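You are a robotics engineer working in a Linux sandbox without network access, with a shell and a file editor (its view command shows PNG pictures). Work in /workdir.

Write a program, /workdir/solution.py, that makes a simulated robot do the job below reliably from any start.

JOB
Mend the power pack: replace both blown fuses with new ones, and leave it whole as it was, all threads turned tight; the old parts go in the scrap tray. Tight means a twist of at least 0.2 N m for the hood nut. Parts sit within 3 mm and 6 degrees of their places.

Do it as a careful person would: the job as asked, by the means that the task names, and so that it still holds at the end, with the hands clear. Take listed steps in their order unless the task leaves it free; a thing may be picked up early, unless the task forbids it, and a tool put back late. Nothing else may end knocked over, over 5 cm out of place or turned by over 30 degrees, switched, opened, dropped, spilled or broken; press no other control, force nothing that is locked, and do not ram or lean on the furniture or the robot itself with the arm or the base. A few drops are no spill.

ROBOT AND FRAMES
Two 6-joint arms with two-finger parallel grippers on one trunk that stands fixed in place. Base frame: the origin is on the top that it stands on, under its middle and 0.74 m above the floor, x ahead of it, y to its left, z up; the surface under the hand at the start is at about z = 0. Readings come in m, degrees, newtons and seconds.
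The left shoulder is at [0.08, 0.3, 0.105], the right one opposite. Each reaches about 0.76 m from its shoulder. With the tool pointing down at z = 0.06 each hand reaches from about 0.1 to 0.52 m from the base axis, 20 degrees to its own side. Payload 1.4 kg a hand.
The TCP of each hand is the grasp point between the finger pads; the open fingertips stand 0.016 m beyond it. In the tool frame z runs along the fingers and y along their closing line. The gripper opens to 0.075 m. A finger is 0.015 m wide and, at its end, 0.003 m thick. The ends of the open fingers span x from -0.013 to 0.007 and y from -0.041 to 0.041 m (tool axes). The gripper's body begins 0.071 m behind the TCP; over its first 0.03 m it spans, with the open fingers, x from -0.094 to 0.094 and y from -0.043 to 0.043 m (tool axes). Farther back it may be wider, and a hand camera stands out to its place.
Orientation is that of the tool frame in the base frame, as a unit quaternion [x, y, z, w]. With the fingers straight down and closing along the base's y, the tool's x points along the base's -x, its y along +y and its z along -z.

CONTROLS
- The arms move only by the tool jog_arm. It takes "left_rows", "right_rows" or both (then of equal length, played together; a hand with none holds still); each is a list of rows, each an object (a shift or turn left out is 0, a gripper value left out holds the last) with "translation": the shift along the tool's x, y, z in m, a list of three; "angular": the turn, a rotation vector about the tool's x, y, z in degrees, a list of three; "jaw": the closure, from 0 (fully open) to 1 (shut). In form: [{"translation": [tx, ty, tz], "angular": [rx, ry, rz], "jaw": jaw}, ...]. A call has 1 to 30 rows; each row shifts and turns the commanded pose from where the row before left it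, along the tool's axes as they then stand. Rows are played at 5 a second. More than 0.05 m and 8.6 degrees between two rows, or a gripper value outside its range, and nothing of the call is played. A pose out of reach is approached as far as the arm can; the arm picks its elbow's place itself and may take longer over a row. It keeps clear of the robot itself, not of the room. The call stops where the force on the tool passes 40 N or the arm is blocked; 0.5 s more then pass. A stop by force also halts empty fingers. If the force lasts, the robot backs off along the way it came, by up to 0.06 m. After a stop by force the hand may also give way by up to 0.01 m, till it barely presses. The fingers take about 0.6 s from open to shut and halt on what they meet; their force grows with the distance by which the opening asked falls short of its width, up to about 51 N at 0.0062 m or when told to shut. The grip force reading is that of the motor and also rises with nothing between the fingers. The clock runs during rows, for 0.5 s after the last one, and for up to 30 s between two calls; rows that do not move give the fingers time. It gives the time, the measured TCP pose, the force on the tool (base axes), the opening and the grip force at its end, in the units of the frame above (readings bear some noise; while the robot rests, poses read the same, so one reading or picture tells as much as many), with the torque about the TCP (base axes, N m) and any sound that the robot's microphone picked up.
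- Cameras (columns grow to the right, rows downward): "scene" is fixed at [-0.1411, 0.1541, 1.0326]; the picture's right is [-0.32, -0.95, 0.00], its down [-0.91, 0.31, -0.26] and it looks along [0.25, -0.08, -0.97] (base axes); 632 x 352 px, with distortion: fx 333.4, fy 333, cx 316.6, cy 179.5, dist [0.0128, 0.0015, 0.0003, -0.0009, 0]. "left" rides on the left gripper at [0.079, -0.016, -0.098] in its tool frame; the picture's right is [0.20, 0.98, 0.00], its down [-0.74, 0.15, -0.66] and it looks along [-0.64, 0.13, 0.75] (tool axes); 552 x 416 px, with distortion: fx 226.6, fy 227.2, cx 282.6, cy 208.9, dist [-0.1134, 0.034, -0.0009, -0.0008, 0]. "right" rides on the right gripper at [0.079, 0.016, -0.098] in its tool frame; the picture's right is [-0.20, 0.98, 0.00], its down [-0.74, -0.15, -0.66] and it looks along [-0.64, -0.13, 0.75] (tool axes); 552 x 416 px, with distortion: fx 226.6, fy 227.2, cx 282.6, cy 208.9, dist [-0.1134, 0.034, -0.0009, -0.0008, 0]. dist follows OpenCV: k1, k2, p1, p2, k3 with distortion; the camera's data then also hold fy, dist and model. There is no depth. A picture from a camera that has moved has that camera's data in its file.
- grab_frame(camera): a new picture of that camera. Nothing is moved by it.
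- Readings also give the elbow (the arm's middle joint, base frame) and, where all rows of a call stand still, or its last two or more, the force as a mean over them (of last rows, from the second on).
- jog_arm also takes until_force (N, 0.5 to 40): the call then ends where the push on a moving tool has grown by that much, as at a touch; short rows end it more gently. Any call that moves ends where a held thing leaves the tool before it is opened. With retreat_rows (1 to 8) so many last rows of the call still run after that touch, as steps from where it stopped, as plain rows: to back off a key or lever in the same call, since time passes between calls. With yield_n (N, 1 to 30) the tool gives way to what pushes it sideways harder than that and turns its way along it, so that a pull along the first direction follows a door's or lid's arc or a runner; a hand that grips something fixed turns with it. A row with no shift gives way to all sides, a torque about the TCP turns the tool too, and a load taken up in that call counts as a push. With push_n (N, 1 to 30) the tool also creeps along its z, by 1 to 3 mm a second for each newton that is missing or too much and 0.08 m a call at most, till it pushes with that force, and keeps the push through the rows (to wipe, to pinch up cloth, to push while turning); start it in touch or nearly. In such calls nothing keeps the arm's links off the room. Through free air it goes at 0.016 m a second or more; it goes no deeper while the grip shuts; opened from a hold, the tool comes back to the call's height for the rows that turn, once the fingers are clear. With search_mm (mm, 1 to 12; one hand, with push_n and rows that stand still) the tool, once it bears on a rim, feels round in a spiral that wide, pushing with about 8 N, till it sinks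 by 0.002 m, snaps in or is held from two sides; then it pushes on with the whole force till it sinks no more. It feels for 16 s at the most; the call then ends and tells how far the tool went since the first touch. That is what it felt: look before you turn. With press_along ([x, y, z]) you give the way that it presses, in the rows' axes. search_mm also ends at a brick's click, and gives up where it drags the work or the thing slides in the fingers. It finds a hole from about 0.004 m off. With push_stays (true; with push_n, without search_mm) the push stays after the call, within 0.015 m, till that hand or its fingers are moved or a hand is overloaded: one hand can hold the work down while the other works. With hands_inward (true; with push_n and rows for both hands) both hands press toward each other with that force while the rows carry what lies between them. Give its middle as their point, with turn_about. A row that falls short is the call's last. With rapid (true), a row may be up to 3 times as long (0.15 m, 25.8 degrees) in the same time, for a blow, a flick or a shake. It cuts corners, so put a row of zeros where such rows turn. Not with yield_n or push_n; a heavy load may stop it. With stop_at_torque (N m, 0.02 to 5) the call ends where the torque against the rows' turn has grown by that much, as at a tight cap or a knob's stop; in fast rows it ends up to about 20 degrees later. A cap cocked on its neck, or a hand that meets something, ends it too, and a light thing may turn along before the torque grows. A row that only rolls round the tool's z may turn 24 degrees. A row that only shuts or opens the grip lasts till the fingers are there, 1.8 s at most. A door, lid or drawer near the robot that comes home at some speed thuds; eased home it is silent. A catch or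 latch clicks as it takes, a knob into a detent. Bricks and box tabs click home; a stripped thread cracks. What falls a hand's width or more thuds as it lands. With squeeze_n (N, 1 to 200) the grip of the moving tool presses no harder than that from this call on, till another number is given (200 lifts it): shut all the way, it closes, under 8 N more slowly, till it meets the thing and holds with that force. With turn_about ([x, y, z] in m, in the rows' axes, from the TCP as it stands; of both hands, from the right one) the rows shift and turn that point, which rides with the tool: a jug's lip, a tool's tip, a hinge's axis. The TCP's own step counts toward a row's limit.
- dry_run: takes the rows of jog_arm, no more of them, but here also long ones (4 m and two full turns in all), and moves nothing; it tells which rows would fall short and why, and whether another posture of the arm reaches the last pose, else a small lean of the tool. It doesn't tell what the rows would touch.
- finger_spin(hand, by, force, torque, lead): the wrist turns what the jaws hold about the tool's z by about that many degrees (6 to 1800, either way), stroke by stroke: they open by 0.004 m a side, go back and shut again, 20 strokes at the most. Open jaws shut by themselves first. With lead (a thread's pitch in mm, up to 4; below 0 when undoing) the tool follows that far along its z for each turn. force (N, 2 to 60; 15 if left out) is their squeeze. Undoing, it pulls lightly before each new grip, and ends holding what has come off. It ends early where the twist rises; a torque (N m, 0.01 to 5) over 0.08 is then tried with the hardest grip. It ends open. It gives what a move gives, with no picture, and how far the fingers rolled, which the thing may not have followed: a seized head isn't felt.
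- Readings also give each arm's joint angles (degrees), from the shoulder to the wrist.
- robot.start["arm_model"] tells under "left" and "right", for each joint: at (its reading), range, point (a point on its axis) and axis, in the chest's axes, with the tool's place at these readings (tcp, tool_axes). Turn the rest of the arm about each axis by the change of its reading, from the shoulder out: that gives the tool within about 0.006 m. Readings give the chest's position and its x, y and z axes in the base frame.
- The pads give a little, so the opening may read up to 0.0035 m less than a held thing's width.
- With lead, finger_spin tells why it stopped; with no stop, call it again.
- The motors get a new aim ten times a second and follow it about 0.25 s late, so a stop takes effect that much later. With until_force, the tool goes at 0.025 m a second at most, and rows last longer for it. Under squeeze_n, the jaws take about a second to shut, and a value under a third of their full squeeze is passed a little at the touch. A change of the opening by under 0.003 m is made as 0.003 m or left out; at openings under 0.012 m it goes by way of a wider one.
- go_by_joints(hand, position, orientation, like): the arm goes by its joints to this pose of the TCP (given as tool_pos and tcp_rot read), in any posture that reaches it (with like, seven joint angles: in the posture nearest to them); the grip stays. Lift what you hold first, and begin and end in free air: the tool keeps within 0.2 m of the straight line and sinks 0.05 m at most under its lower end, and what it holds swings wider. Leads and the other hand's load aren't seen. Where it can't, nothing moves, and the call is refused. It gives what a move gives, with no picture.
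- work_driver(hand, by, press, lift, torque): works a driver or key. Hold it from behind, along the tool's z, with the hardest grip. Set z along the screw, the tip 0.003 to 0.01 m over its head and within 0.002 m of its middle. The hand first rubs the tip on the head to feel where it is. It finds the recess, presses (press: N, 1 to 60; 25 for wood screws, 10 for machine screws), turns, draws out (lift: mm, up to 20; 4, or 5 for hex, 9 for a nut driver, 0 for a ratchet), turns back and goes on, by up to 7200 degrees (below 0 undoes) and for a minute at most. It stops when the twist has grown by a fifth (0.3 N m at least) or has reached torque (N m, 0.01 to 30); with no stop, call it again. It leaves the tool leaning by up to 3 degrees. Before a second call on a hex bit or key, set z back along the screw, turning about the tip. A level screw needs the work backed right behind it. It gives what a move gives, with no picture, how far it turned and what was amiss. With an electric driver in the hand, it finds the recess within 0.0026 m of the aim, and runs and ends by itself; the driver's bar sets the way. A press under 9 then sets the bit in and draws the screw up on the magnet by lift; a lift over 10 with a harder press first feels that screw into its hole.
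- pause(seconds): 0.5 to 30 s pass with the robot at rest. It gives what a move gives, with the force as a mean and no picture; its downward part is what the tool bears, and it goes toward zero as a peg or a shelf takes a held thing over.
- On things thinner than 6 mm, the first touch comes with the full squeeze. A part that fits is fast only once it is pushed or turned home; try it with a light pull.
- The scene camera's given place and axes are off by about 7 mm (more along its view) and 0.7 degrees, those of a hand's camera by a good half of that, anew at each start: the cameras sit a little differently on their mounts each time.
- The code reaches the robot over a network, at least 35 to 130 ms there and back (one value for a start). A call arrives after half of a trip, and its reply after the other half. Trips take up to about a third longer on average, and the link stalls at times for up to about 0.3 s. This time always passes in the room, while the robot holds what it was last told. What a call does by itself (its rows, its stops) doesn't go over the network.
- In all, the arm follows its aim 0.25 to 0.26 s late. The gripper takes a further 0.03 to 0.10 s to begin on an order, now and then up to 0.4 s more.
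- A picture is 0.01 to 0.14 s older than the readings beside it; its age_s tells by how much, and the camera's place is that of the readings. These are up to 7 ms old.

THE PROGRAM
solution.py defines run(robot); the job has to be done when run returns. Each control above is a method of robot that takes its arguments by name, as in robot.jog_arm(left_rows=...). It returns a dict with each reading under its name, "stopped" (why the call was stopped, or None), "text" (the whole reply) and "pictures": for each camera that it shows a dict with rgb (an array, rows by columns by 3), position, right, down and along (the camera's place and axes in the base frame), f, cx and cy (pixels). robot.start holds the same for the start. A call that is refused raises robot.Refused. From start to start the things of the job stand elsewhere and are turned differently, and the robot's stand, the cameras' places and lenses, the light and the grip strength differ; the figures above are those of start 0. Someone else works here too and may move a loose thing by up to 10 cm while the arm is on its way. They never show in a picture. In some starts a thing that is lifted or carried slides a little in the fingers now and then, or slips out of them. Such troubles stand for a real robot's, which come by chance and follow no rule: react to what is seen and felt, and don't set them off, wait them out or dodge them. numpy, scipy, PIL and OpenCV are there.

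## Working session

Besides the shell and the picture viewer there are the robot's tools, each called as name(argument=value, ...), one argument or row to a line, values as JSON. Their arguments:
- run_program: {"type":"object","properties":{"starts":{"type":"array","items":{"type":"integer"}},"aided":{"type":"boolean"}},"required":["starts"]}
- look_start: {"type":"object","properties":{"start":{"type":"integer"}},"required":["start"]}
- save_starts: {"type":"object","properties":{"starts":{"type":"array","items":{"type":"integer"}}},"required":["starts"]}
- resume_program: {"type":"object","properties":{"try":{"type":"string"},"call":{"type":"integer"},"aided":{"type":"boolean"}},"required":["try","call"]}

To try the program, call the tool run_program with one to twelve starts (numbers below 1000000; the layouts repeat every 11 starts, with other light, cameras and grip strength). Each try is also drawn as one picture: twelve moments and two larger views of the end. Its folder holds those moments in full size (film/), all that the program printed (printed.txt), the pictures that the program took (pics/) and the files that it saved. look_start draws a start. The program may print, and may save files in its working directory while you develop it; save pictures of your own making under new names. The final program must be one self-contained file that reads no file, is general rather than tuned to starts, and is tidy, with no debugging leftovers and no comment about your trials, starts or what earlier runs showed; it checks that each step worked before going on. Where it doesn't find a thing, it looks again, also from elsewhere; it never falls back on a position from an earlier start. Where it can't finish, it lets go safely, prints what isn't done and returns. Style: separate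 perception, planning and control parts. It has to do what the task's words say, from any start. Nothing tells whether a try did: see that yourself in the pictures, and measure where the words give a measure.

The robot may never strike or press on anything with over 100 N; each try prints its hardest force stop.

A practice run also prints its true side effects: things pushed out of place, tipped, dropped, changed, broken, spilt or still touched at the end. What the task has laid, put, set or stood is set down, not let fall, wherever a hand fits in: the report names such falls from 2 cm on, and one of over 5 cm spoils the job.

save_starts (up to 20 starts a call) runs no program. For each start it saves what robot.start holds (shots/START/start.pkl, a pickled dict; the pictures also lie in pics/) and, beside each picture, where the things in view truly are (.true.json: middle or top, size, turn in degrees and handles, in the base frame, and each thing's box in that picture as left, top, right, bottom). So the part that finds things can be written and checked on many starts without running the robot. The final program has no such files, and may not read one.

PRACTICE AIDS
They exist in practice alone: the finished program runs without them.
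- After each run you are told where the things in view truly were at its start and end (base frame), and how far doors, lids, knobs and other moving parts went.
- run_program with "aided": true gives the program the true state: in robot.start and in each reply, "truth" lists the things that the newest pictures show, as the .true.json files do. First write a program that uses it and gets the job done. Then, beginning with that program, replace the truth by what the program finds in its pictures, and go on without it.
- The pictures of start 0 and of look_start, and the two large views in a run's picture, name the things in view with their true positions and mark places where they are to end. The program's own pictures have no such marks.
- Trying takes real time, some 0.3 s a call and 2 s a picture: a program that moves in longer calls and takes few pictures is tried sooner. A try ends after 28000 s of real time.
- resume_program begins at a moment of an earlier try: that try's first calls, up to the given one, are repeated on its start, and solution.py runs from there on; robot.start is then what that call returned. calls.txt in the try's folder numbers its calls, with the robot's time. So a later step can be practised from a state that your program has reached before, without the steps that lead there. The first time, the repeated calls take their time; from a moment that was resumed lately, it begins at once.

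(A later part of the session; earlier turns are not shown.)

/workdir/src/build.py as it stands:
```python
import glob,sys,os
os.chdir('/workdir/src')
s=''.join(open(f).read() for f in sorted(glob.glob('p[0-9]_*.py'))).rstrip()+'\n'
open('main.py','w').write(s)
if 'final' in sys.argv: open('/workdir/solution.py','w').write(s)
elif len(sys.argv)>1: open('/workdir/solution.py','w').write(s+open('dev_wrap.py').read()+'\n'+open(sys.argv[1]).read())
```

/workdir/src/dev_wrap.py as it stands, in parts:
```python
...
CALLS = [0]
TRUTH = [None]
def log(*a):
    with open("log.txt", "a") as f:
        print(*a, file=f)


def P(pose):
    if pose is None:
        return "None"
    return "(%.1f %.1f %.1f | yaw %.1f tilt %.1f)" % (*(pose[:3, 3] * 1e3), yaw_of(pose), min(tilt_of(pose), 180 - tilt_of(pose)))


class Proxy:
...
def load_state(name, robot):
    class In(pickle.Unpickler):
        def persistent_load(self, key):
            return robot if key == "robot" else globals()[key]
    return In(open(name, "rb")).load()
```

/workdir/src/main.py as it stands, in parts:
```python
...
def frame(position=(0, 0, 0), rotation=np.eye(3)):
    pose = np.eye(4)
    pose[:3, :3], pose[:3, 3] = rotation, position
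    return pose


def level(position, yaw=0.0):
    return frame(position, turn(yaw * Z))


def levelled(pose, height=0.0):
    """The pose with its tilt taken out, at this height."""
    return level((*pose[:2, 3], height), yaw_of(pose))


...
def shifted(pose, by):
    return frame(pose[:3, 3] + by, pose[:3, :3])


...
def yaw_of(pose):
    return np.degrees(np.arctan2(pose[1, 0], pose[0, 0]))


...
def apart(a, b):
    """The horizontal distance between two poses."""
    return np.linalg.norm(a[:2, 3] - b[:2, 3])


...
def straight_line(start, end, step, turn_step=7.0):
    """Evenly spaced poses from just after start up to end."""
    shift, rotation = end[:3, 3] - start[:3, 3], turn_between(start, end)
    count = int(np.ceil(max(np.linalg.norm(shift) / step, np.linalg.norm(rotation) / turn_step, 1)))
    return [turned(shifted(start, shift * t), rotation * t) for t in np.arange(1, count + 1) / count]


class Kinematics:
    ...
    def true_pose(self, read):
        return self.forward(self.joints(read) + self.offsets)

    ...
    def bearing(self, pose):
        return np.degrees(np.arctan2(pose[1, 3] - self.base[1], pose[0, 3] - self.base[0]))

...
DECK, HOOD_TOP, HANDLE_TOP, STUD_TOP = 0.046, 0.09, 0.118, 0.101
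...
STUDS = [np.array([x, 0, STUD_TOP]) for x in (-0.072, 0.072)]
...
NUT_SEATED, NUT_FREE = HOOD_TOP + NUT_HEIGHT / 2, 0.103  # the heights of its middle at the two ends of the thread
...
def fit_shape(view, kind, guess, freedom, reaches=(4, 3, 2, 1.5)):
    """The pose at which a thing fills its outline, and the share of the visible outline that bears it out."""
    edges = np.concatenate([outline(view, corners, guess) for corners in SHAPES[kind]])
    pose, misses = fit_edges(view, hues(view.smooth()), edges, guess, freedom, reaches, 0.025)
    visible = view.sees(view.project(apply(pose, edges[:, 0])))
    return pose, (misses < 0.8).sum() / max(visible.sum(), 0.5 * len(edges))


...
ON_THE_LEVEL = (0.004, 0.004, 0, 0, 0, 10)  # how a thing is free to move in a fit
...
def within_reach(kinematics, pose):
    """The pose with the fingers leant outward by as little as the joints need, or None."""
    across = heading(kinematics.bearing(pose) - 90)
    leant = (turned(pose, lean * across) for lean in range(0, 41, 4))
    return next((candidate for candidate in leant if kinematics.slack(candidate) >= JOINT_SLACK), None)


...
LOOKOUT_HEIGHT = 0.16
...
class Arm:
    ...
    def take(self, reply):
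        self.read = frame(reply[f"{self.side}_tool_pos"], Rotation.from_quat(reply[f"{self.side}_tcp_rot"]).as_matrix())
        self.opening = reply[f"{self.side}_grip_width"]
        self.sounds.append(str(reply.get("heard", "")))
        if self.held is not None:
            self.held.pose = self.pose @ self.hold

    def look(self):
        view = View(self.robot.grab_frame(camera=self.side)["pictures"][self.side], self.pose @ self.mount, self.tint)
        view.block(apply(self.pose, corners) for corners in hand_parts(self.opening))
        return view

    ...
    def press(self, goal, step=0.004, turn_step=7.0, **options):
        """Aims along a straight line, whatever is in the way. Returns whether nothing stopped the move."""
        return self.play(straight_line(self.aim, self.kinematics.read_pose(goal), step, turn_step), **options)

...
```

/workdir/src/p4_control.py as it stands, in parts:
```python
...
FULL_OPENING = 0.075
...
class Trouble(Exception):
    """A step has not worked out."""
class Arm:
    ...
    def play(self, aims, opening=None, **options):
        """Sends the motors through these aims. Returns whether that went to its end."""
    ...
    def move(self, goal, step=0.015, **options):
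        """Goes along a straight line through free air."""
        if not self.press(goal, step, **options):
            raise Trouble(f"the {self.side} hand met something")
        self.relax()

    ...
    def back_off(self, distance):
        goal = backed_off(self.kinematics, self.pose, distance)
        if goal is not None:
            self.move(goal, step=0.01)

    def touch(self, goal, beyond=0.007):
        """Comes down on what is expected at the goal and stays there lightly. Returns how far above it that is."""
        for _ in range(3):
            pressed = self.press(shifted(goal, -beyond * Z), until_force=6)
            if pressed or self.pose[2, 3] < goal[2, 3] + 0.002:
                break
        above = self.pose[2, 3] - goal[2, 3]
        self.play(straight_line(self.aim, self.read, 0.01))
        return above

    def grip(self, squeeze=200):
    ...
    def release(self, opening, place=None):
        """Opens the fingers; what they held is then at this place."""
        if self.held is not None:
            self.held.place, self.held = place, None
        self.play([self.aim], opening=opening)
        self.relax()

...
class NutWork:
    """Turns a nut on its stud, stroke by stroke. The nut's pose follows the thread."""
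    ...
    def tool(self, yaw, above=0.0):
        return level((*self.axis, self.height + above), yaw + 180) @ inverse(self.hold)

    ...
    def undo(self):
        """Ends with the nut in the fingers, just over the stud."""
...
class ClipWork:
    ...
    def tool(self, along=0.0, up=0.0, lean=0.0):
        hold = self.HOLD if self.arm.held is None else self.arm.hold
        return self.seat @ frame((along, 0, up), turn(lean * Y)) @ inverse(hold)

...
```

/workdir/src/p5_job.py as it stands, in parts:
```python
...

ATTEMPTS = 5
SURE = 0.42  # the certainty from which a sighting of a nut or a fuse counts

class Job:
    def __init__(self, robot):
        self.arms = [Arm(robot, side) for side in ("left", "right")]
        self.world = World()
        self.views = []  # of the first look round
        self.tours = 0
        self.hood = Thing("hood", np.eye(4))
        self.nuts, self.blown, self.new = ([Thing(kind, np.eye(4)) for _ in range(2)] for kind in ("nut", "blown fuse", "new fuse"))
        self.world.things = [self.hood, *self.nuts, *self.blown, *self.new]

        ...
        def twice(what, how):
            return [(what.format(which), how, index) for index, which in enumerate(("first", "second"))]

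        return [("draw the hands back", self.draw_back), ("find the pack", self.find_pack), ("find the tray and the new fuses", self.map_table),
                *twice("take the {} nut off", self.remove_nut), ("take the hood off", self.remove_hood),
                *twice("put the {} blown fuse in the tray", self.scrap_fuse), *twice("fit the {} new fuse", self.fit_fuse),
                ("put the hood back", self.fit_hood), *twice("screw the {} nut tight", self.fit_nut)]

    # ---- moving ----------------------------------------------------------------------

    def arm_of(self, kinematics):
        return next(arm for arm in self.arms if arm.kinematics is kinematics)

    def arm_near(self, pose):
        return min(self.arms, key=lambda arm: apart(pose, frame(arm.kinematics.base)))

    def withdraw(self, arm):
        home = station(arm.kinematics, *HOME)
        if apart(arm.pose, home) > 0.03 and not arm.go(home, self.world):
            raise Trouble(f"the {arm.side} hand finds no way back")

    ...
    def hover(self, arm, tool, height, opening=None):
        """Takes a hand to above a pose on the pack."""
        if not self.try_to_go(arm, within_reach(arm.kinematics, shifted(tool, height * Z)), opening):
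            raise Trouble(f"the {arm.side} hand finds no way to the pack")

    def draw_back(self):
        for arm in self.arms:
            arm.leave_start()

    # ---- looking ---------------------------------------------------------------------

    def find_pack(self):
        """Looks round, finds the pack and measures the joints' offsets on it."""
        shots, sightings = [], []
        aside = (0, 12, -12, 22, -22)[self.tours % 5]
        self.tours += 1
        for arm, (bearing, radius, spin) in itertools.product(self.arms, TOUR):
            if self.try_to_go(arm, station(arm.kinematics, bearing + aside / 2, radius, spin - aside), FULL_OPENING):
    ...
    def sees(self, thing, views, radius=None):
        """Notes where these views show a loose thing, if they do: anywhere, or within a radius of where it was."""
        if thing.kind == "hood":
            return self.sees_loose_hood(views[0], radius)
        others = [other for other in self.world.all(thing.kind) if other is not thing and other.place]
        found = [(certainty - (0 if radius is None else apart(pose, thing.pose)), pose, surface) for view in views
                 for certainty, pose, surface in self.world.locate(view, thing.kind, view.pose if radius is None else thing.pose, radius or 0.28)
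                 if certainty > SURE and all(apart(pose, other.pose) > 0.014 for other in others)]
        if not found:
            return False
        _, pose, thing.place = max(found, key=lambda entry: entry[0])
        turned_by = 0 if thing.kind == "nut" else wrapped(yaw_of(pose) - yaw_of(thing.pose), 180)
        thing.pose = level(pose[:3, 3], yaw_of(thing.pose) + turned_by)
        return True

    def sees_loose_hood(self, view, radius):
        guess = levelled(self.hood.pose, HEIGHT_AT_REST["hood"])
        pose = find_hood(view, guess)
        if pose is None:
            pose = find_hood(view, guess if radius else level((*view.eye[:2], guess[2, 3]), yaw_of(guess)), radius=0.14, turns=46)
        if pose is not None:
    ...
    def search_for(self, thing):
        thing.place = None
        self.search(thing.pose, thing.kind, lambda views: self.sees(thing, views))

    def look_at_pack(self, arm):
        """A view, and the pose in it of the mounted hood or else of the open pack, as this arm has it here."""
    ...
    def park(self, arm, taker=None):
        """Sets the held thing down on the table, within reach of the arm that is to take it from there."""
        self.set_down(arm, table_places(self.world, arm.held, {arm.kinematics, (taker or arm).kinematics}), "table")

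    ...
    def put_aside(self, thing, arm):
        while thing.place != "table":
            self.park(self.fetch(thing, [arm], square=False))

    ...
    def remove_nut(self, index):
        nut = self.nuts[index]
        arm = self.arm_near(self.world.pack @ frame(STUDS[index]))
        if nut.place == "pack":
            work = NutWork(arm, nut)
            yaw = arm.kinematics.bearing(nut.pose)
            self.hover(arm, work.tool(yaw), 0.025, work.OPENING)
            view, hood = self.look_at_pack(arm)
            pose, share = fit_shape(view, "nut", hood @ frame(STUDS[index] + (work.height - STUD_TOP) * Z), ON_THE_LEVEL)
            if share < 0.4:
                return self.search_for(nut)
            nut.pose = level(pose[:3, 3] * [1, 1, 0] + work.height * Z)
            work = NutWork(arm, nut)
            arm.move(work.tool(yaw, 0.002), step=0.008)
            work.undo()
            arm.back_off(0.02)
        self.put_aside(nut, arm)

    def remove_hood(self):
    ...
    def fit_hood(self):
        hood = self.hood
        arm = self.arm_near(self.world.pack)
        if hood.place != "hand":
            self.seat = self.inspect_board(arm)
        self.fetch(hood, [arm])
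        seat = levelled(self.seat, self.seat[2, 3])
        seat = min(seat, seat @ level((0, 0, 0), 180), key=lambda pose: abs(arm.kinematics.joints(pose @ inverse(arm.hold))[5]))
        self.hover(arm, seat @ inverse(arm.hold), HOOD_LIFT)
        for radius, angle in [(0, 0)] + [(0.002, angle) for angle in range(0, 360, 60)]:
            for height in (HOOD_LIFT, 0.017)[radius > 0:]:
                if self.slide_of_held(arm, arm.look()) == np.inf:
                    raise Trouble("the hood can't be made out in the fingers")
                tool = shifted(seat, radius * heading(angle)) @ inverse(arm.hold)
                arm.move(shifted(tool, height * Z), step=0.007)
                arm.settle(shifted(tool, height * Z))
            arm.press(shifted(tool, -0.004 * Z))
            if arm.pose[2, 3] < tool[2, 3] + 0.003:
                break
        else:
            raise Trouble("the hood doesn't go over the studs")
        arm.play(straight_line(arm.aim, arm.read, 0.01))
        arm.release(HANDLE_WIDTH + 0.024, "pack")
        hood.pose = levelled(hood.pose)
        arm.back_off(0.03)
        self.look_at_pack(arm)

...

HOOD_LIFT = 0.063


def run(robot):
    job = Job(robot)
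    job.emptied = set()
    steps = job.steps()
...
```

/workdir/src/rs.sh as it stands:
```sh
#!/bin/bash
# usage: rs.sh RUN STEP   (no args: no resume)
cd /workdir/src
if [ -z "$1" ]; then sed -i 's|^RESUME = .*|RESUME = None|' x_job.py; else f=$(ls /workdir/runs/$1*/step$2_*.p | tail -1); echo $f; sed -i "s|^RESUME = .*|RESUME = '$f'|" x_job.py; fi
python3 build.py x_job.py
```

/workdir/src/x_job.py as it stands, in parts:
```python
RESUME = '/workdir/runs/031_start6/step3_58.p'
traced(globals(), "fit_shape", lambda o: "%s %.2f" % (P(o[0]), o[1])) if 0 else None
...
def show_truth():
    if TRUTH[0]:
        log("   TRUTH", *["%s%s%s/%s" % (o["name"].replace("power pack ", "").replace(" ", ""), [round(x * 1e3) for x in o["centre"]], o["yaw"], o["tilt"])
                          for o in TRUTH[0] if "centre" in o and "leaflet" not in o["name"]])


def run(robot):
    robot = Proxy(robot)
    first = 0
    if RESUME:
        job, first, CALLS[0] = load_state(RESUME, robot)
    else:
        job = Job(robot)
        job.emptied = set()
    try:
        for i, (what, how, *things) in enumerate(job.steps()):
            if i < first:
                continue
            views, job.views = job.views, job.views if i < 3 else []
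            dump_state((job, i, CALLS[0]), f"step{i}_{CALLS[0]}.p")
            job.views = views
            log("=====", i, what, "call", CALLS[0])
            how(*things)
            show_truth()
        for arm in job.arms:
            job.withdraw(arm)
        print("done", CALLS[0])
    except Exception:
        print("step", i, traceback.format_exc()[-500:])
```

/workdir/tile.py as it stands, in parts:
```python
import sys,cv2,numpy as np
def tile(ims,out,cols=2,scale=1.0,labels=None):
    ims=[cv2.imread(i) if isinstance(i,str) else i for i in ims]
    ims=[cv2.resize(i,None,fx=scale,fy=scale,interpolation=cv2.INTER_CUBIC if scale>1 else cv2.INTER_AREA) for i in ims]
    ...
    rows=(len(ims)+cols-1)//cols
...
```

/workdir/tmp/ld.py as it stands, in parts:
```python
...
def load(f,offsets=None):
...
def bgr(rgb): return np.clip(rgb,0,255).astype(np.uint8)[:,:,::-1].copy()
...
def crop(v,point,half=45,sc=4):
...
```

resume_program(
  try="032_start6",
  call=174,
  aided=true,
)

```text
start 6: the program ran to its end; ended at 283 s after 14 calls; force stops 0; side effects: pp nut1 is still touched; picture: runs/033_start6/film.png
truly, at the start (base frame, m): power pack hood middle [0.135, -0.06, 0.082], turned -90.0 degrees; new fuse middle [0.0, 0.2, 0.005], turned 114.0 degrees; new fuse middle [0.1, 0.066, 0.005], turned 141.0 degrees; hood nut middle [0.135, 0.012, 0.097], turned -90.0 degrees; scrap tray top [0.19, 0.155, 0.004], turned -90.0 degrees; scrap tray middle [0.19, 0.155, 0.011], turned -90.0 degrees; power pack leaflet middle [0.454, -0.019, 0.133], turned -76.0 degrees; nail brush middle [0.46, 0.62, 0.137], turned -10.0 degrees; power pack chassis middle [0.135, -0.06, 0.051], turned -90.0 degrees; fuse rest middle [0.065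, 0.145, 0.011], turned -90.0 degrees; cross screwdriver middle [0.62, 0.64, 0.135], turned -70.0 degrees
truly, at the end (base frame, m): power pack hood middle [0.135, -0.06, 0.082], turned -90.0 degrees; new fuse middle [0.0, 0.2, 0.005], turned 114.0 degrees; new fuse middle [0.1, 0.066, 0.005], turned 141.0 degrees; hood nut middle [0.253, 0.323, 0.007], turned -44.0 degrees; hood nut middle [0.133, -0.133, 0.128], turned 140.0 degrees; scrap tray top [0.19, 0.155, 0.004], turned -90.0 degrees; power pack chassis middle [0.135, -0.06, 0.051], turned -90.0 degrees; scrap tray middle [0.19, 0.155, 0.011], turned -90.0 degrees; fuse rest middle [0.065, 0.145, 0.011], turned -90.0 degrees; power pack leaflet middle [0.454, -0.019, 0.133], turned -76.0 degrees
0 (133.5 -132.9 117.7 | yaw 5.9 tilt 0.3) 0.0245 28.6 [1.0, -0.3, -1.5] None [([0.134, -0.132, 0.103], 140.0, 0)]
1 (132.9 -133.6 122.8 | yaw 6.0 tilt 0.3) 0.0245 28.9 [0.5, -1.0, -3.1] None [([0.133, -0.133, 0.108], 140.0, 0)]
2 (133.7 -134.1 125.6 | yaw 5.9 tilt 0.4) 0.0245 28.8 [-0.8, -1.6, -2.3] None [([0.133, -0.133, 0.111], 140.0, 0)]
3 (133.5 -134.6 129.8 | yaw 5.9 tilt 0.4) 0.0245 29.2 [-0.8, 0.4, -1.0] None [([0.133, -0.134, 0.115], 140.0, 0)]
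4 (133.2 -134.3 134.6 | yaw 6.0 tilt 0.3) 0.0245 28.9 [0.9, -0.2, -1.7] None [([0.133, -0.133, 0.12], 140.0, 0)]
5 (132.9 -134.5 138.8 | yaw 6.0 tilt 0.3) 0.0245 29.1 [-0.3, -0.6, -0.8] None [([0.133, -0.134, 0.125], 140.0, 0)]
6 (132.8 -133.9 142.7 | yaw 6.0 tilt 0.2) 0.0245 29.0 [0.1, -0.7, -2.7] None [([0.133, -0.133, 0.128], 140.0, 0)]
```

```bash
cd /workdir/src && cat > x_t.py <<'E'
def run(robot):
    robot = Proxy(robot)
    job, first, CALLS[0] = load_state(glob.glob('/workdir/runs/032_start6/step4_*.p')[0], robot)
    arm = job.arms[1]; arm.take(robot.start); arm.aim = arm.read
    print(robot.start['text'][:50], robot.start['right_grasp_force'], robot.start['right_grip_width'])
    for k in range(3):
        arm.look()
        arm.press(shifted(arm.kinematics.true_pose(arm.aim), 0.001 * Z)); r = robot.last
        print(k, P(arm.pose), r['right_grip_width'], r['right_grasp_force'], r['right_force'], r['stopped'], [(o['centre'], o['yaw'], o['tilt']) for o in TRUTH[0] if o['name'] == 'hood nut' and o['centre'][1] < 0])
E
python3 build.py x_t.py
```

```text
(no output)
```

resume_program(
  try="032_start6",
  call=175,
  aided=true,
)

```text
start 6: the program ran to its end; ended at 281 s after 6 calls; force stops 0; side effects: pp nut1 is still touched; picture: runs/034_start6/film.png
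truly, at the start (base frame, m): power pack hood middle [0.135, -0.06, 0.082], turned -90.0 degrees; new fuse middle [0.0, 0.2, 0.005], turned 114.0 degrees; new fuse middle [0.1, 0.066, 0.005], turned 141.0 degrees; hood nut middle [0.135, 0.012, 0.097], turned -90.0 degrees; scrap tray top [0.19, 0.155, 0.004], turned -90.0 degrees; scrap tray middle [0.19, 0.155, 0.011], turned -90.0 degrees; power pack leaflet middle [0.454, -0.019, 0.133], turned -76.0 degrees; nail brush middle [0.46, 0.62, 0.137], turned -10.0 degrees; power pack chassis middle [0.135, -0.06, 0.051], turned -90.0 degrees; fuse rest middle [0.065, 0.145, 0.011], turned -90.0 degrees; cross screwdriver middle [0.62, 0.64, 0.135], turned -70.0 degrees
truly, at the end (base frame, m): power pack hood middle [0.135, -0.06, 0.082], turned -90.0 degrees; new fuse middle [0.0, 0.2, 0.005], turned 114.0 degrees; new fuse middle [0.1, 0.066, 0.005], turned 141.0 degrees; hood nut middle [0.253, 0.323, 0.007], turned -44.0 degrees; hood nut middle [0.133, -0.132, 0.115], turned 140.0 degrees; scrap tray top [0.19, 0.155, 0.004], turned -90.0 degrees; power pack chassis middle [0.135, -0.06, 0.051], turned -90.0 degrees; scrap tray middle [0.19, 0.155, 0.011], turned -90.0 degrees; safety goggles middle [0.3, 0.66, 0.157], turned -75.0 degrees; fuse rest middle [0.065, 0.145, 0.011], turned -90.0 degrees; power pack leaflet middle [0.454, -0.019, 0.133], turned -76.0 degrees
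t: 278.1
left_tool_pos: [0.2467, 0.355, 0.1629]
le 28.8 0.0245
0 (132.6 -132.6 127.5 | yaw 5.9 tilt 0.4) 0.0245 29.0 [-0.3, -1.0, -1.2] None [([0.133, -0.132, 0.113], 140.0, 0)]
1 (132.7 -132.6 128.3 | yaw 5.9 tilt 0.4) 0.0245 29.0 [1.3, 0.3, -0.7] None [([0.133, -0.132, 0.114], 140.0, 0)]
2 (132.9 -132.5 129.3 | yaw 5.9 tilt 0.4) 0.0245 28.7 [0.2, -0.1, -1.4] None [([0.133, -0.132, 0.115], 140.0, 0)]
```

```bash
cd /workdir/src && python3 - <<'E'
s=open('p5_job.py').read()
def rep(a,b):
    global s
    assert s.count(a)==1,(s.count(a),a)
    s=s.replace(a,b)
rep('''ATTEMPTS = 5
''','''ATTEMPTS = 8
HOOD_LIFT = 0.063
''')
rep('''

HOOD_LIFT = 0.063


def run''','''

def run''')
rep('''        self.tours = 0
''','''        self.tours = 0
        self.emptied = set()  # the holders without a fuse
''')
rep('''    # ---- moving ------''','''    def attempt(self, what, how, *which):
        """Does one step, starting it afresh from wherever things are after a trouble. Returns whether it got done."""
        for failures in range(ATTEMPTS):
            try:
                if failures:
                    self.get_clear()
                how(*which)
                return True
            except Trouble as trouble:
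                print(f"Trying to {what}: {trouble}.")
        return False

    # ---- moving ------''')
rep('''    def draw_back(self):''','''    def get_clear(self):
        """Lets go of what is mounted and lifts the hands out of where they were at work."""
        for arm in self.arms:
            arm.stop_pressing()
            if arm.held is None:
                arm.release(min(arm.opening + 0.012, FULL_OPENING))
            rise = min(HOOD_LIFT, LOOKOUT_HEIGHT + 0.017 * (arm.held is self.hood) - arm.pose[2, 3])
            goal = within_reach(arm.kinematics, shifted(arm.pose, rise * Z))
            if rise > 0.01 and goal is not None:
                arm.move(goal, step=0.008)

    def draw_back(self):''')
rep('''        thing.pose = level(pose[:3, 3], yaw_of(thing.pose) + turned_by)
        return True
''','''        thing.pose = level(pose[:3, 3], yaw_of(thing.pose) + turned_by)
        if thing.kind == "nut" and self.hood.place == "pack":
            for stud in STUDS:
                on_stud = levelled(self.hood.pose @ frame(stud), NUT_FREE)
                if apart(pose, on_stud) < 0.01:
                    thing.pose, thing.place = on_stud, "pack"
        return True
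''')
rep('''        if nut.place == "pack":
            work = NutWork(arm, nut)
            yaw = arm.kinematics.bearing(nut.pose)
            self.hover(arm, work.tool(yaw), 0.025, work.OPENING)
            view, hood = self.look_at_pack(arm)
            pose, share = fit_shape(view, "nut", hood @ frame(STUDS[index] + (work.height - STUD_TOP) * Z), ON_THE_LEVEL)
            if share < 0.4:
                return self.search_for(nut)
            nut.pose = level(pose[:3, 3] * [1, 1, 0] + work.height * Z)
            work = NutWork(arm, nut)
            arm.move(work.tool(yaw, 0.002), step=0.008)
            work.undo()
            arm.back_off(0.02)
        self.put_aside(nut, arm)
''','''        if nut.place is None:
            self.search_for(nut)
        if nut.place == "pack":
            self.get_round_nut(arm, nut).undo()
            arm.back_off(0.02)
        self.put_aside(nut, arm)

    def get_round_nut(self, arm, nut):
        """Brings the open fingers down on both sides of a nut on its stud."""
        yaw, height = arm.kinematics.bearing(nut.pose), nut.pose[2, 3]
        self.hover(arm, NutWork(arm, nut).tool(yaw), 0.025, NutWork.OPENING)
        view, hood = self.look_at_pack(arm)
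        stud = min((hood @ frame(stud + (height - STUD_TOP) * Z) for stud in STUDS), key=lambda pose: apart(pose, nut.pose))
        pose, share = fit_shape(view, "nut", stud, ON_THE_LEVEL)
        if share < 0.4:
            nut.place = None
            raise Trouble("the nut isn't on its stud")
        nut.pose = levelled(pose, height)
        work = NutWork(arm, nut)
        arm.move(work.tool(yaw, 0.002), step=0.008)
        return work
''')
i=s.index('def run(robot)')
s=s[:i]+'''def run(robot):
    job = Job(robot)
    steps = job.steps()
    while steps and job.attempt(*steps[0]):
        steps.pop(0)
    job.attempt("get the hands clear", job.finish)
    print("Not done: " + "; ".join(step[0] for step in steps) if steps else "The power pack is mended.")
'''
rep('''    # ---- looking ------''','''    def finish(self):
        for arm in self.arms:
            if arm.held is not None:
                self.park(arm)
            self.withdraw(arm)

    # ---- looking ------''')
rep("        arm.play(straight_line(arm.aim, arm.read, 0.01))\n","        arm.stop_pressing()\n")
open('p5_job.py','w').write(s)
s=open('p4_control.py').read()
rep('''        self.play(straight_line(self.aim, self.read, 0.01))
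        return above
''','''        self.stop_pressing()
        return above

    def stop_pressing(self):
        if self.aim is not self.read:
            self.play(straight_line(self.aim, self.read, 0.01))
''')
open('p4_control.py','w').write(s)
s=open('x_job.py').read()
rep('''        job.emptied = set()
''','')
rep('''            how(*things)
            show_truth()
        for arm in job.arms:
            job.withdraw(arm)
''','''            ok = job.attempt(what, how, *things)
            show_truth()
            if not ok:
                print("FAILED", i, what)
                return
        job.attempt("finish", job.finish)
''')
rep('''RESUME = ''','''ATTEMPTS = 4
_print = print


def print(*a):
    log("   PRINT", *a)
    _print(f"#{CALLS[0]}", *a)


RESUME = ''')
open('x_job.py','w').write(s)
E
./rs.sh 032 4
```

```text
/workdir/runs/032_start6/step4_117.p
```

resume_program(
  try="032_start6",
  call=117,
  aided=true,
)

```text
start 6: the program crashed; ended at 169 s after 0 calls; force stops 0; side effects: none; picture: runs/035_start6/film.png
truly, at the start (base frame, m): power pack hood middle [0.135, -0.06, 0.082], turned -90.0 degrees; new fuse middle [0.0, 0.2, 0.005], turned 114.0 degrees; new fuse middle [0.1, 0.066, 0.005], turned 141.0 degrees; hood nut middle [0.135, 0.012, 0.097], turned -90.0 degrees; scrap tray top [0.19, 0.155, 0.004], turned -90.0 degrees; scrap tray middle [0.19, 0.155, 0.011], turned -90.0 degrees; power pack leaflet middle [0.454, -0.019, 0.133], turned -76.0 degrees; nail brush middle [0.46, 0.62, 0.137], turned -10.0 degrees; power pack chassis middle [0.135, -0.06, 0.051], turned -90.0 degrees; fuse rest middle [0.065, 0.145, 0.011], turned -90.0 degrees; cross screwdriver middle [0.62, 0.64, 0.135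], turned -70.0 degrees
truly, at the end (base frame, m): power pack hood middle [0.135, -0.06, 0.082], turned -90.0 degrees; new fuse middle [0.0, 0.2, 0.005], turned 114.0 degrees; new fuse middle [0.1, 0.066, 0.005], turned 141.0 degrees; hood nut middle [0.253, 0.323, 0.007], turned -44.0 degrees; scrap tray top [0.19, 0.155, 0.004], turned -90.0 degrees; scrap tray middle [0.19, 0.155, 0.011], turned -90.0 degrees; fuse rest middle [0.065, 0.145, 0.011], turned -90.0 degrees; power pack chassis middle [0.135, -0.06, 0.051], turned -90.0 degrees; nail brush middle [0.46, 0.62, 0.137], turned -10.0 degrees; power pack leaflet middle [0.454, -0.019, 0.133], turned -76.0 degrees
Traceback (most recent call last):
  File "solution.py", line 1996, in run
    log("=====", i, what, "call", CALLS[0])
    ~~~^^^^^^^^^^^^^^^^^^^^^^^^^^^^^^^^^^^^
  File "solution.py", line 1847, in log
    print(*a, file=f)
    ~~~~~^^^^^^^^^^^^
TypeError: print() got an unexpected keyword argument 'file'

During handling of the above exception, another exception occurred:

Traceback (most recent call last):
  File "solution.py", line 2005, in run
    print("step", i, traceback.format_exc()[-500:])
    ~~~~~^^^^^^^^^^^^^^^^^^^^^^^^^^^^^^^^^^^^^^^^^^
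  File "solution.py", line 1952, in print
    log("   PRINT", *a)
    ~~~^^^^^^^^^^^^^^^^
  File "solution.py", line 1847, in log
    print(*a, file=f)
    ~~~~~^^^^^^^^^^^^
TypeError: print() got an unexpected keyword argument 'file'
```

```bash
cd /workdir/src && sed -i 's/        print(\*a, file=f)/        f.write(" ".join(map(str, a)) + "\\n")/' dev_wrap.py && ./rs.sh 032 4
```

```text
/workdir/runs/032_start6/step4_117.p
```

resume_program(
  try="032_start6",
  call=117,
  aided=true,
)

```text
start 6: the program ran to its end; ended at 374 s after 136 calls; force stops 0; side effects: none; picture: runs/036_start6/film.png
truly, at the start (base frame, m): power pack hood middle [0.135, -0.06, 0.082], turned -90.0 degrees; new fuse middle [0.0, 0.2, 0.005], turned 114.0 degrees; new fuse middle [0.1, 0.066, 0.005], turned 141.0 degrees; hood nut middle [0.135, 0.012, 0.097], turned -90.0 degrees; scrap tray top [0.19, 0.155, 0.004], turned -90.0 degrees; scrap tray middle [0.19, 0.155, 0.011], turned -90.0 degrees; power pack leaflet middle [0.454, -0.019, 0.133], turned -76.0 degrees; nail brush middle [0.46, 0.62, 0.137], turned -10.0 degrees; power pack chassis middle [0.135, -0.06, 0.051], turned -90.0 degrees; fuse rest middle [0.065, 0.145, 0.011], turned -90.0 degrees; cross screwdriver middle [0.62, 0.64, 0.135], turned -70.0 degrees
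truly, at the end (base frame, m): power pack hood middle [0.286, -0.368, 0.036], turned -179.0 degrees; orange relay middle [0.168, -0.09, 0.067], turned -90.0 degrees; new fuse middle [0.0, 0.2, 0.005], turned 114.0 degrees; new fuse middle [0.1, 0.066, 0.005], turned 141.0 degrees; hood nut middle [0.253, 0.323, 0.007], turned -44.0 degrees; hood nut middle [0.266, -0.213, 0.007], turned -15.0 degrees; blown fuse middle [0.195, 0.177, 0.009], turned -62.0 degrees; blown fuse middle [0.106, -0.089, 0.061], turned -90.0 degrees; scrap tray top [0.19, 0.155, 0.004], turned -90.0 degrees; power pack chassis middle [0.135, -0.06, 0.051], turned -90.0 degrees; scrap tray middle [0.19, 0.155, 0.011], turned -90.0 degrees; fuse rest middle [0.065, 0.145, 0.011], turned -90.0 degrees; power pack leaflet middle [0.454, -0.019, 0.133], turned -76.0 degrees
#241 Trying to put the first blown fuse in the tray: no hand gets at the blown fuse.
#245 Trying to put the first blown fuse in the tray: no hand gets at the blown fuse.
#249 Trying to put the first blown fuse in the tray: no hand gets at the blown fuse.
#253 Trying to put the first blown fuse in the tray: no hand gets at the blown fuse.
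#253 FAILED 6 put the first blown fuse in the tray
```

```bash
cd /workdir; awk '/===== 5/{f=1} f' runs/036_start6/log.txt | grep -v "^   look\|TRUTH" | cut -c1-150 | head -62
```

```text
===== 5 take the hood off call 183
#185 r go<try_to_go<hover 13 (135.8 -85.2 140.1 y89 t11.8) lag -0.5 -1.2 0.3 / 0.2 Fz 0.3 Tz 0.03 w39.4 g0  
   find_hood -> (135.7 -60.8 0.3 | yaw -91.7 tilt 0.2) 0.36s
#187 r press<move<remove_hood 4 (136.3 -85.3 111.2 y88 t12.0) lag -1.4 0.5 -0.7 / -0.1 Fz 0.5 Tz 0.02 w39.4 g0  
#188 r settle<remove_hood<attempt 1 (135.1 -84.4 110.4 y88 t12.0) lag -1.2 -0.0 -0.5 / 0.0 Fz 1.4 Tz 0.02 w39.4 g0  
#189 r grip<remove_hood<attempt 1 (135.3 -84.4 110.2 y88 t12.1) lag -1.4 -0.0 -0.4 / 0.0 Fz 1.0 Tz -0.02 w13.7 g51  
   find_hood -> (136.1 -61.0 0.2 | yaw -91.7 tilt 0.1) 0.32s
   slide_of_held -> 0.4 0.32s
#191 r press<move<remove_hood 10 (134.2 -86.6 170.4 y88 t11.4) lag 1.0 2.2 2.9 / 0.1 Fz -4.1 Tz 0.0 w13.7 g51  
   find_hood -> (134.5 -64.6 60.1 | yaw -91.8 tilt 0.7) 0.32s
   slide_of_held -> 0.0 0.32s
#194 r go<try_to_go<set_down 17 (243.8 -378.3 109.2 y-0 t11.0) lag 2.5 -1.6 4.0 / -0.2 Fz -0.2 Tz 0.04 w13.7 g51  
#195 r press<move<set_down 3 (255.1 -378.7 75.5 y0 t12.1) lag 1.7 -1.3 0.7 / -0.2 Fz -1.5 Tz 0.03 w13.7 g50  
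#196 r press<touch<set_down 5 (252.5 -377.6 63.6 y-0 t11.2) lag 4.5 -2.4 -6.4 / 0.2 Fz -1.2 Tz 0.02 w13.7 g51 stopped in row 5 (right hand): the force
   touch -> -0.5 0.00s
#197 r release<set_down<park 1 (252.5 -377.6 63.4 y-0 t11.3) lag 0.0 0.0 0.2 / -0.0 Fz -1.0 Tz -0.03 w25.6 g0  
#198 r press<move<back_off 5 (245.0 -378.8 110.7 y-0 t11.6) lag -2.4 0.7 1.7 / 0.1 Fz -1.7 Tz -0.03 w25.6 g0  
   find_hood -> (273.3 -378.3 -49.7 | yaw 179.9 tilt 2.0) 0.62s
   sees hood True table (273.3 -378.3 -46.0 | yaw 179.9 tilt 0.0)
#201 r go<try_to_go<hover 13 (135.7 -86.7 153.2 y89 t12.4) lag -0.8 1.9 2.2 / -0.3 Fz -2.5 Tz 0.06 w75.1 g0  
   find_board -> (136.0 -60.9 0.3 | yaw -91.8 tilt 0.1) 0.02s
===== 6 put the first blown fuse in the tray call 202
#204 r go<withdraw<try_to_go 14 (254.8 -352.8 161.0 y-15 t0.6) lag -1.6 1.0 -1.1 / -0.4 Fz -2.3 Tz 0.03 w75.1 g0  
#206 l go<try_to_go<hover 22 (105.4 -29.2 103.3 y-92 t0.5) lag 3.5 0.2 -1.2 / 0.4 Fz 1.4 Tz -0.04 w20.3 g0  
   find_board -> (134.8 -63.0 1.1 | yaw -91.9 tilt 0.1) 0.02s
#208 l press<move<scrap_fuse 3 (108.1 -31.8 87.5 y-92 t0.4) lag -0.0 0.7 -1.2 / 0.0 Fz 2.5 Tz 0.03 w20.3 g0  
#209 l settle<scrap_fuse<attempt 1 (108.4 -29.8 85.0 y-92 t0.2) lag -0.3 -0.7 0.4 / 0.1 Fz -1.7 Tz 0.05 w20.3 g0  
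#210 l settle<scrap_fuse<attempt 1 (107.8 -30.1 86.2 y-92 t0.2) lag 0.0 -1.5 0.2 / 0.1 Fz 0.7 Tz 0.02 w20.3 g0  
#211 l settle<scrap_fuse<attempt 1 (108.4 -31.3 86.6 y-92 t0.2) lag -0.3 -1.0 -0.1 / 0.2 Fz -0.5 Tz 0.02 w20.3 g0  
   find_board -> (135.7 -62.8 1.0 | yaw -91.7 tilt 0.1) 0.02s
#213 l press<move<pull 3 (108.3 -29.9 73.5 y-92 t0.1) lag 0.3 -1.0 -0.4 / 0.2 Fz 0.1 Tz 0.0 w20.3 g0  
#214 l grip<pull<scrap_fuse 1 (108.5 -29.7 73.4 y-92 t0.1) lag 0.1 -1.2 -0.3 / 0.3 Fz 0.4 Tz -0.01 w8.6 g51  
#215 l press<pull<scrap_fuse 6 (109.5 -30.1 98.7 y-92 t0.2) lag -0.9 -0.8 2.4 / 0.3 Fz 0.2 Tz -0.01 w8.6 g51  pop
#217 l go<try_to_go<set_down 16 (195.8 177.6 72.7 y-63 t0.3) lag -1.3 -0.2 -2.8 / 0.3 Fz 2.0 Tz 0.01 w8.6 g51  
   sees_tray -> True 0.15s
#219 l press<move<set_down 3 (196.4 177.8 32.9 y-63 t0.2) lag -1.9 -0.4 -1.0 / 0.3 Fz 1.2 Tz -0.02 w8.6 g51  
#220 l press<touch<set_down 5 (196.0 177.7 18.9 y-63 t0.2) lag -1.5 -0.3 -6.0 / 0.4 Fz 0.5 Tz 0.04 w8.6 g51 stopped in row 5 (left hand): the force on
   touch -> -1.0 0.00s
#221 l release<set_down<scrap_fuse 1 (196.1 177.4 18.8 y-63 t0.2) lag -0.1 0.3 0.1 / 0.0 Fz 1.1 Tz 0.0 w20.7 g0  
#222 l press<move<back_off 6 (195.6 178.3 64.9 y-63 t0.1) lag 0.4 -0.8 4.0 / 0.0 Fz -0.6 Tz 0.01 w20.7 g0  
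   sees blown fuse False tray (197.5 174.8 9.0 | yaw 116.6 tilt 0.0)
#225 l go<try_to_go<search 4 (211.9 188.4 159.2 y-36 t3.7) lag 1.8 -0.0 0.8 / 0.2 Fz -2.2 Tz -0.02 w20.7 g0  
   sees blown fuse False None (197.5 174.8 9.0 | yaw 116.6 tilt 0.0)
#228 l go<try_to_go<search 5 (132.2 123.4 159.9 y-68 t4.0) lag -1.0 0.4 0.1 / -0.4 Fz -1.7 Tz -0.03 w20.7 g0  
   sees blown fuse False None (197.5 174.8 9.0 | yaw 116.6 tilt 0.0)
#231 l go<try_to_go<search 7 (294.5 129.7 159.8 y-36 t3.8) lag 0.1 -0.2 0.2 / -0.2 Fz -0.6 Tz 0.04 w20.7 g0  
   sees blown fuse False None (197.5 174.8 9.0 | yaw 116.6 tilt 0.0)
#234 l go<try_to_go<search 10 (214.3 187.8 160.1 y39 t4.3) lag -0.6 0.5 -0.1 / 0.4 Fz 1.0 Tz -0.05 w20.7 g0  
   sees blown fuse False None (197.5 174.8 9.0 | yaw 116.6 tilt 0.0)
#237 l go<try_to_go<search 6 (247.6 285.7 159.3 y-4 t3.8) lag 1.9 1.0 0.7 / -0.1 Fz 0.3 Tz 0.06 w20.7 g0  
   sees blown fuse False None (197.5 174.8 9.0 | yaw 116.6 tilt 0.0)
#240 l go<try_to_go<search 10 (207.9 49.3 159.0 y-60 t3.8) lag -2.8 -0.5 1.0 / -0.4 Fz -3.1 Tz 0.05 w20.7 g0  
   sees blown fuse True board (104.2 -98.3 51.0 | yaw 88.4 tilt 0.0)
   PRINT Trying to put the first blown fuse in the tray: no hand gets at the blown fuse.
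#242 l stop_pressing<get_clear<attempt 1 (208.4 49.0 159.0 y-60 t3.9) lag -0.5 0.3 0.0 / 0.2 Fz 0.5 Tz -0.03 w20.7 g0  
#243 l release<get_clear<attempt 1 (208.4 49.1 158.6 y-60 t3.9) lag -0.5 0.2 0.4 / -0.0 Fz 0.3 Tz 0.02 w32.8 g0  
#244 r stop_pressing<get_clear<attempt 1 (255.4 -354.0 161.9 y-14 t0.9) lag -0.6 1.2 -0.9 / -0.5 Fz 0.1 Tz -0.03 w75.1 g0  
#245 r release<get_clear<attempt 1 (255.3 -354.0 161.9 y-14 t0.8) lag -0.5 1.2 -0.9 / -0.5 Fz -0.5 Tz 0.0 w75.1 g0  
   PRINT Trying to put the first blown fuse in the tray: no hand gets at the blown fuse.
#246 l stop_pressing<get_clear<attempt 1 (208.2 48.9 158.5 y-60 t3.9) lag 0.2 0.2 0.1 / -0.0 Fz 0.1 Tz 0.02 w32.8 g0  
#247 l release<get_clear<attempt 1 (208.1 48.9 158.5 y-60 t3.9) lag 0.3 0.2 0.1 / -0.0 Fz 0.0 Tz 0.0 w44.6 g0  
#248 r stop_pressing<get_clear<attempt 1 (256.4 -354.9 162.9 y-14 t0.8) lag -1.1 0.9 -1.0 / 0.0 Fz -0.3 Tz -0.03 w75.1 g0  
```

```bash
cd /workdir; cat > tmp/sh.py <<'E'
# usage: sh.py run cols scale crop(x0,y0,x1,y1)|- prefixes...
from ld import *
run=glob.glob('/workdir/runs/'+sys.argv[1]+'*')[0];c=eval(sys.argv[4]) if sys.argv[4]!='-' else (0,0,552,416)
fs=[f for n in sys.argv[5:] for f in sorted(glob.glob(f'{run}/{n}*.pkl'))]
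tile([bgr(load(f).rgb)[c[1]:c[3],c[0]:c[2]].copy() for f in fs],'/workdir/tmp/a.png',int(sys.argv[2]),float(sys.argv[3]),[os.path.basename(f)[:-4] for f in fs])
E
cd tmp; python3 sh.py 036 3 1.3 100,0,500,260 218 223 226 229 232 235
```

```text
(no output)
```

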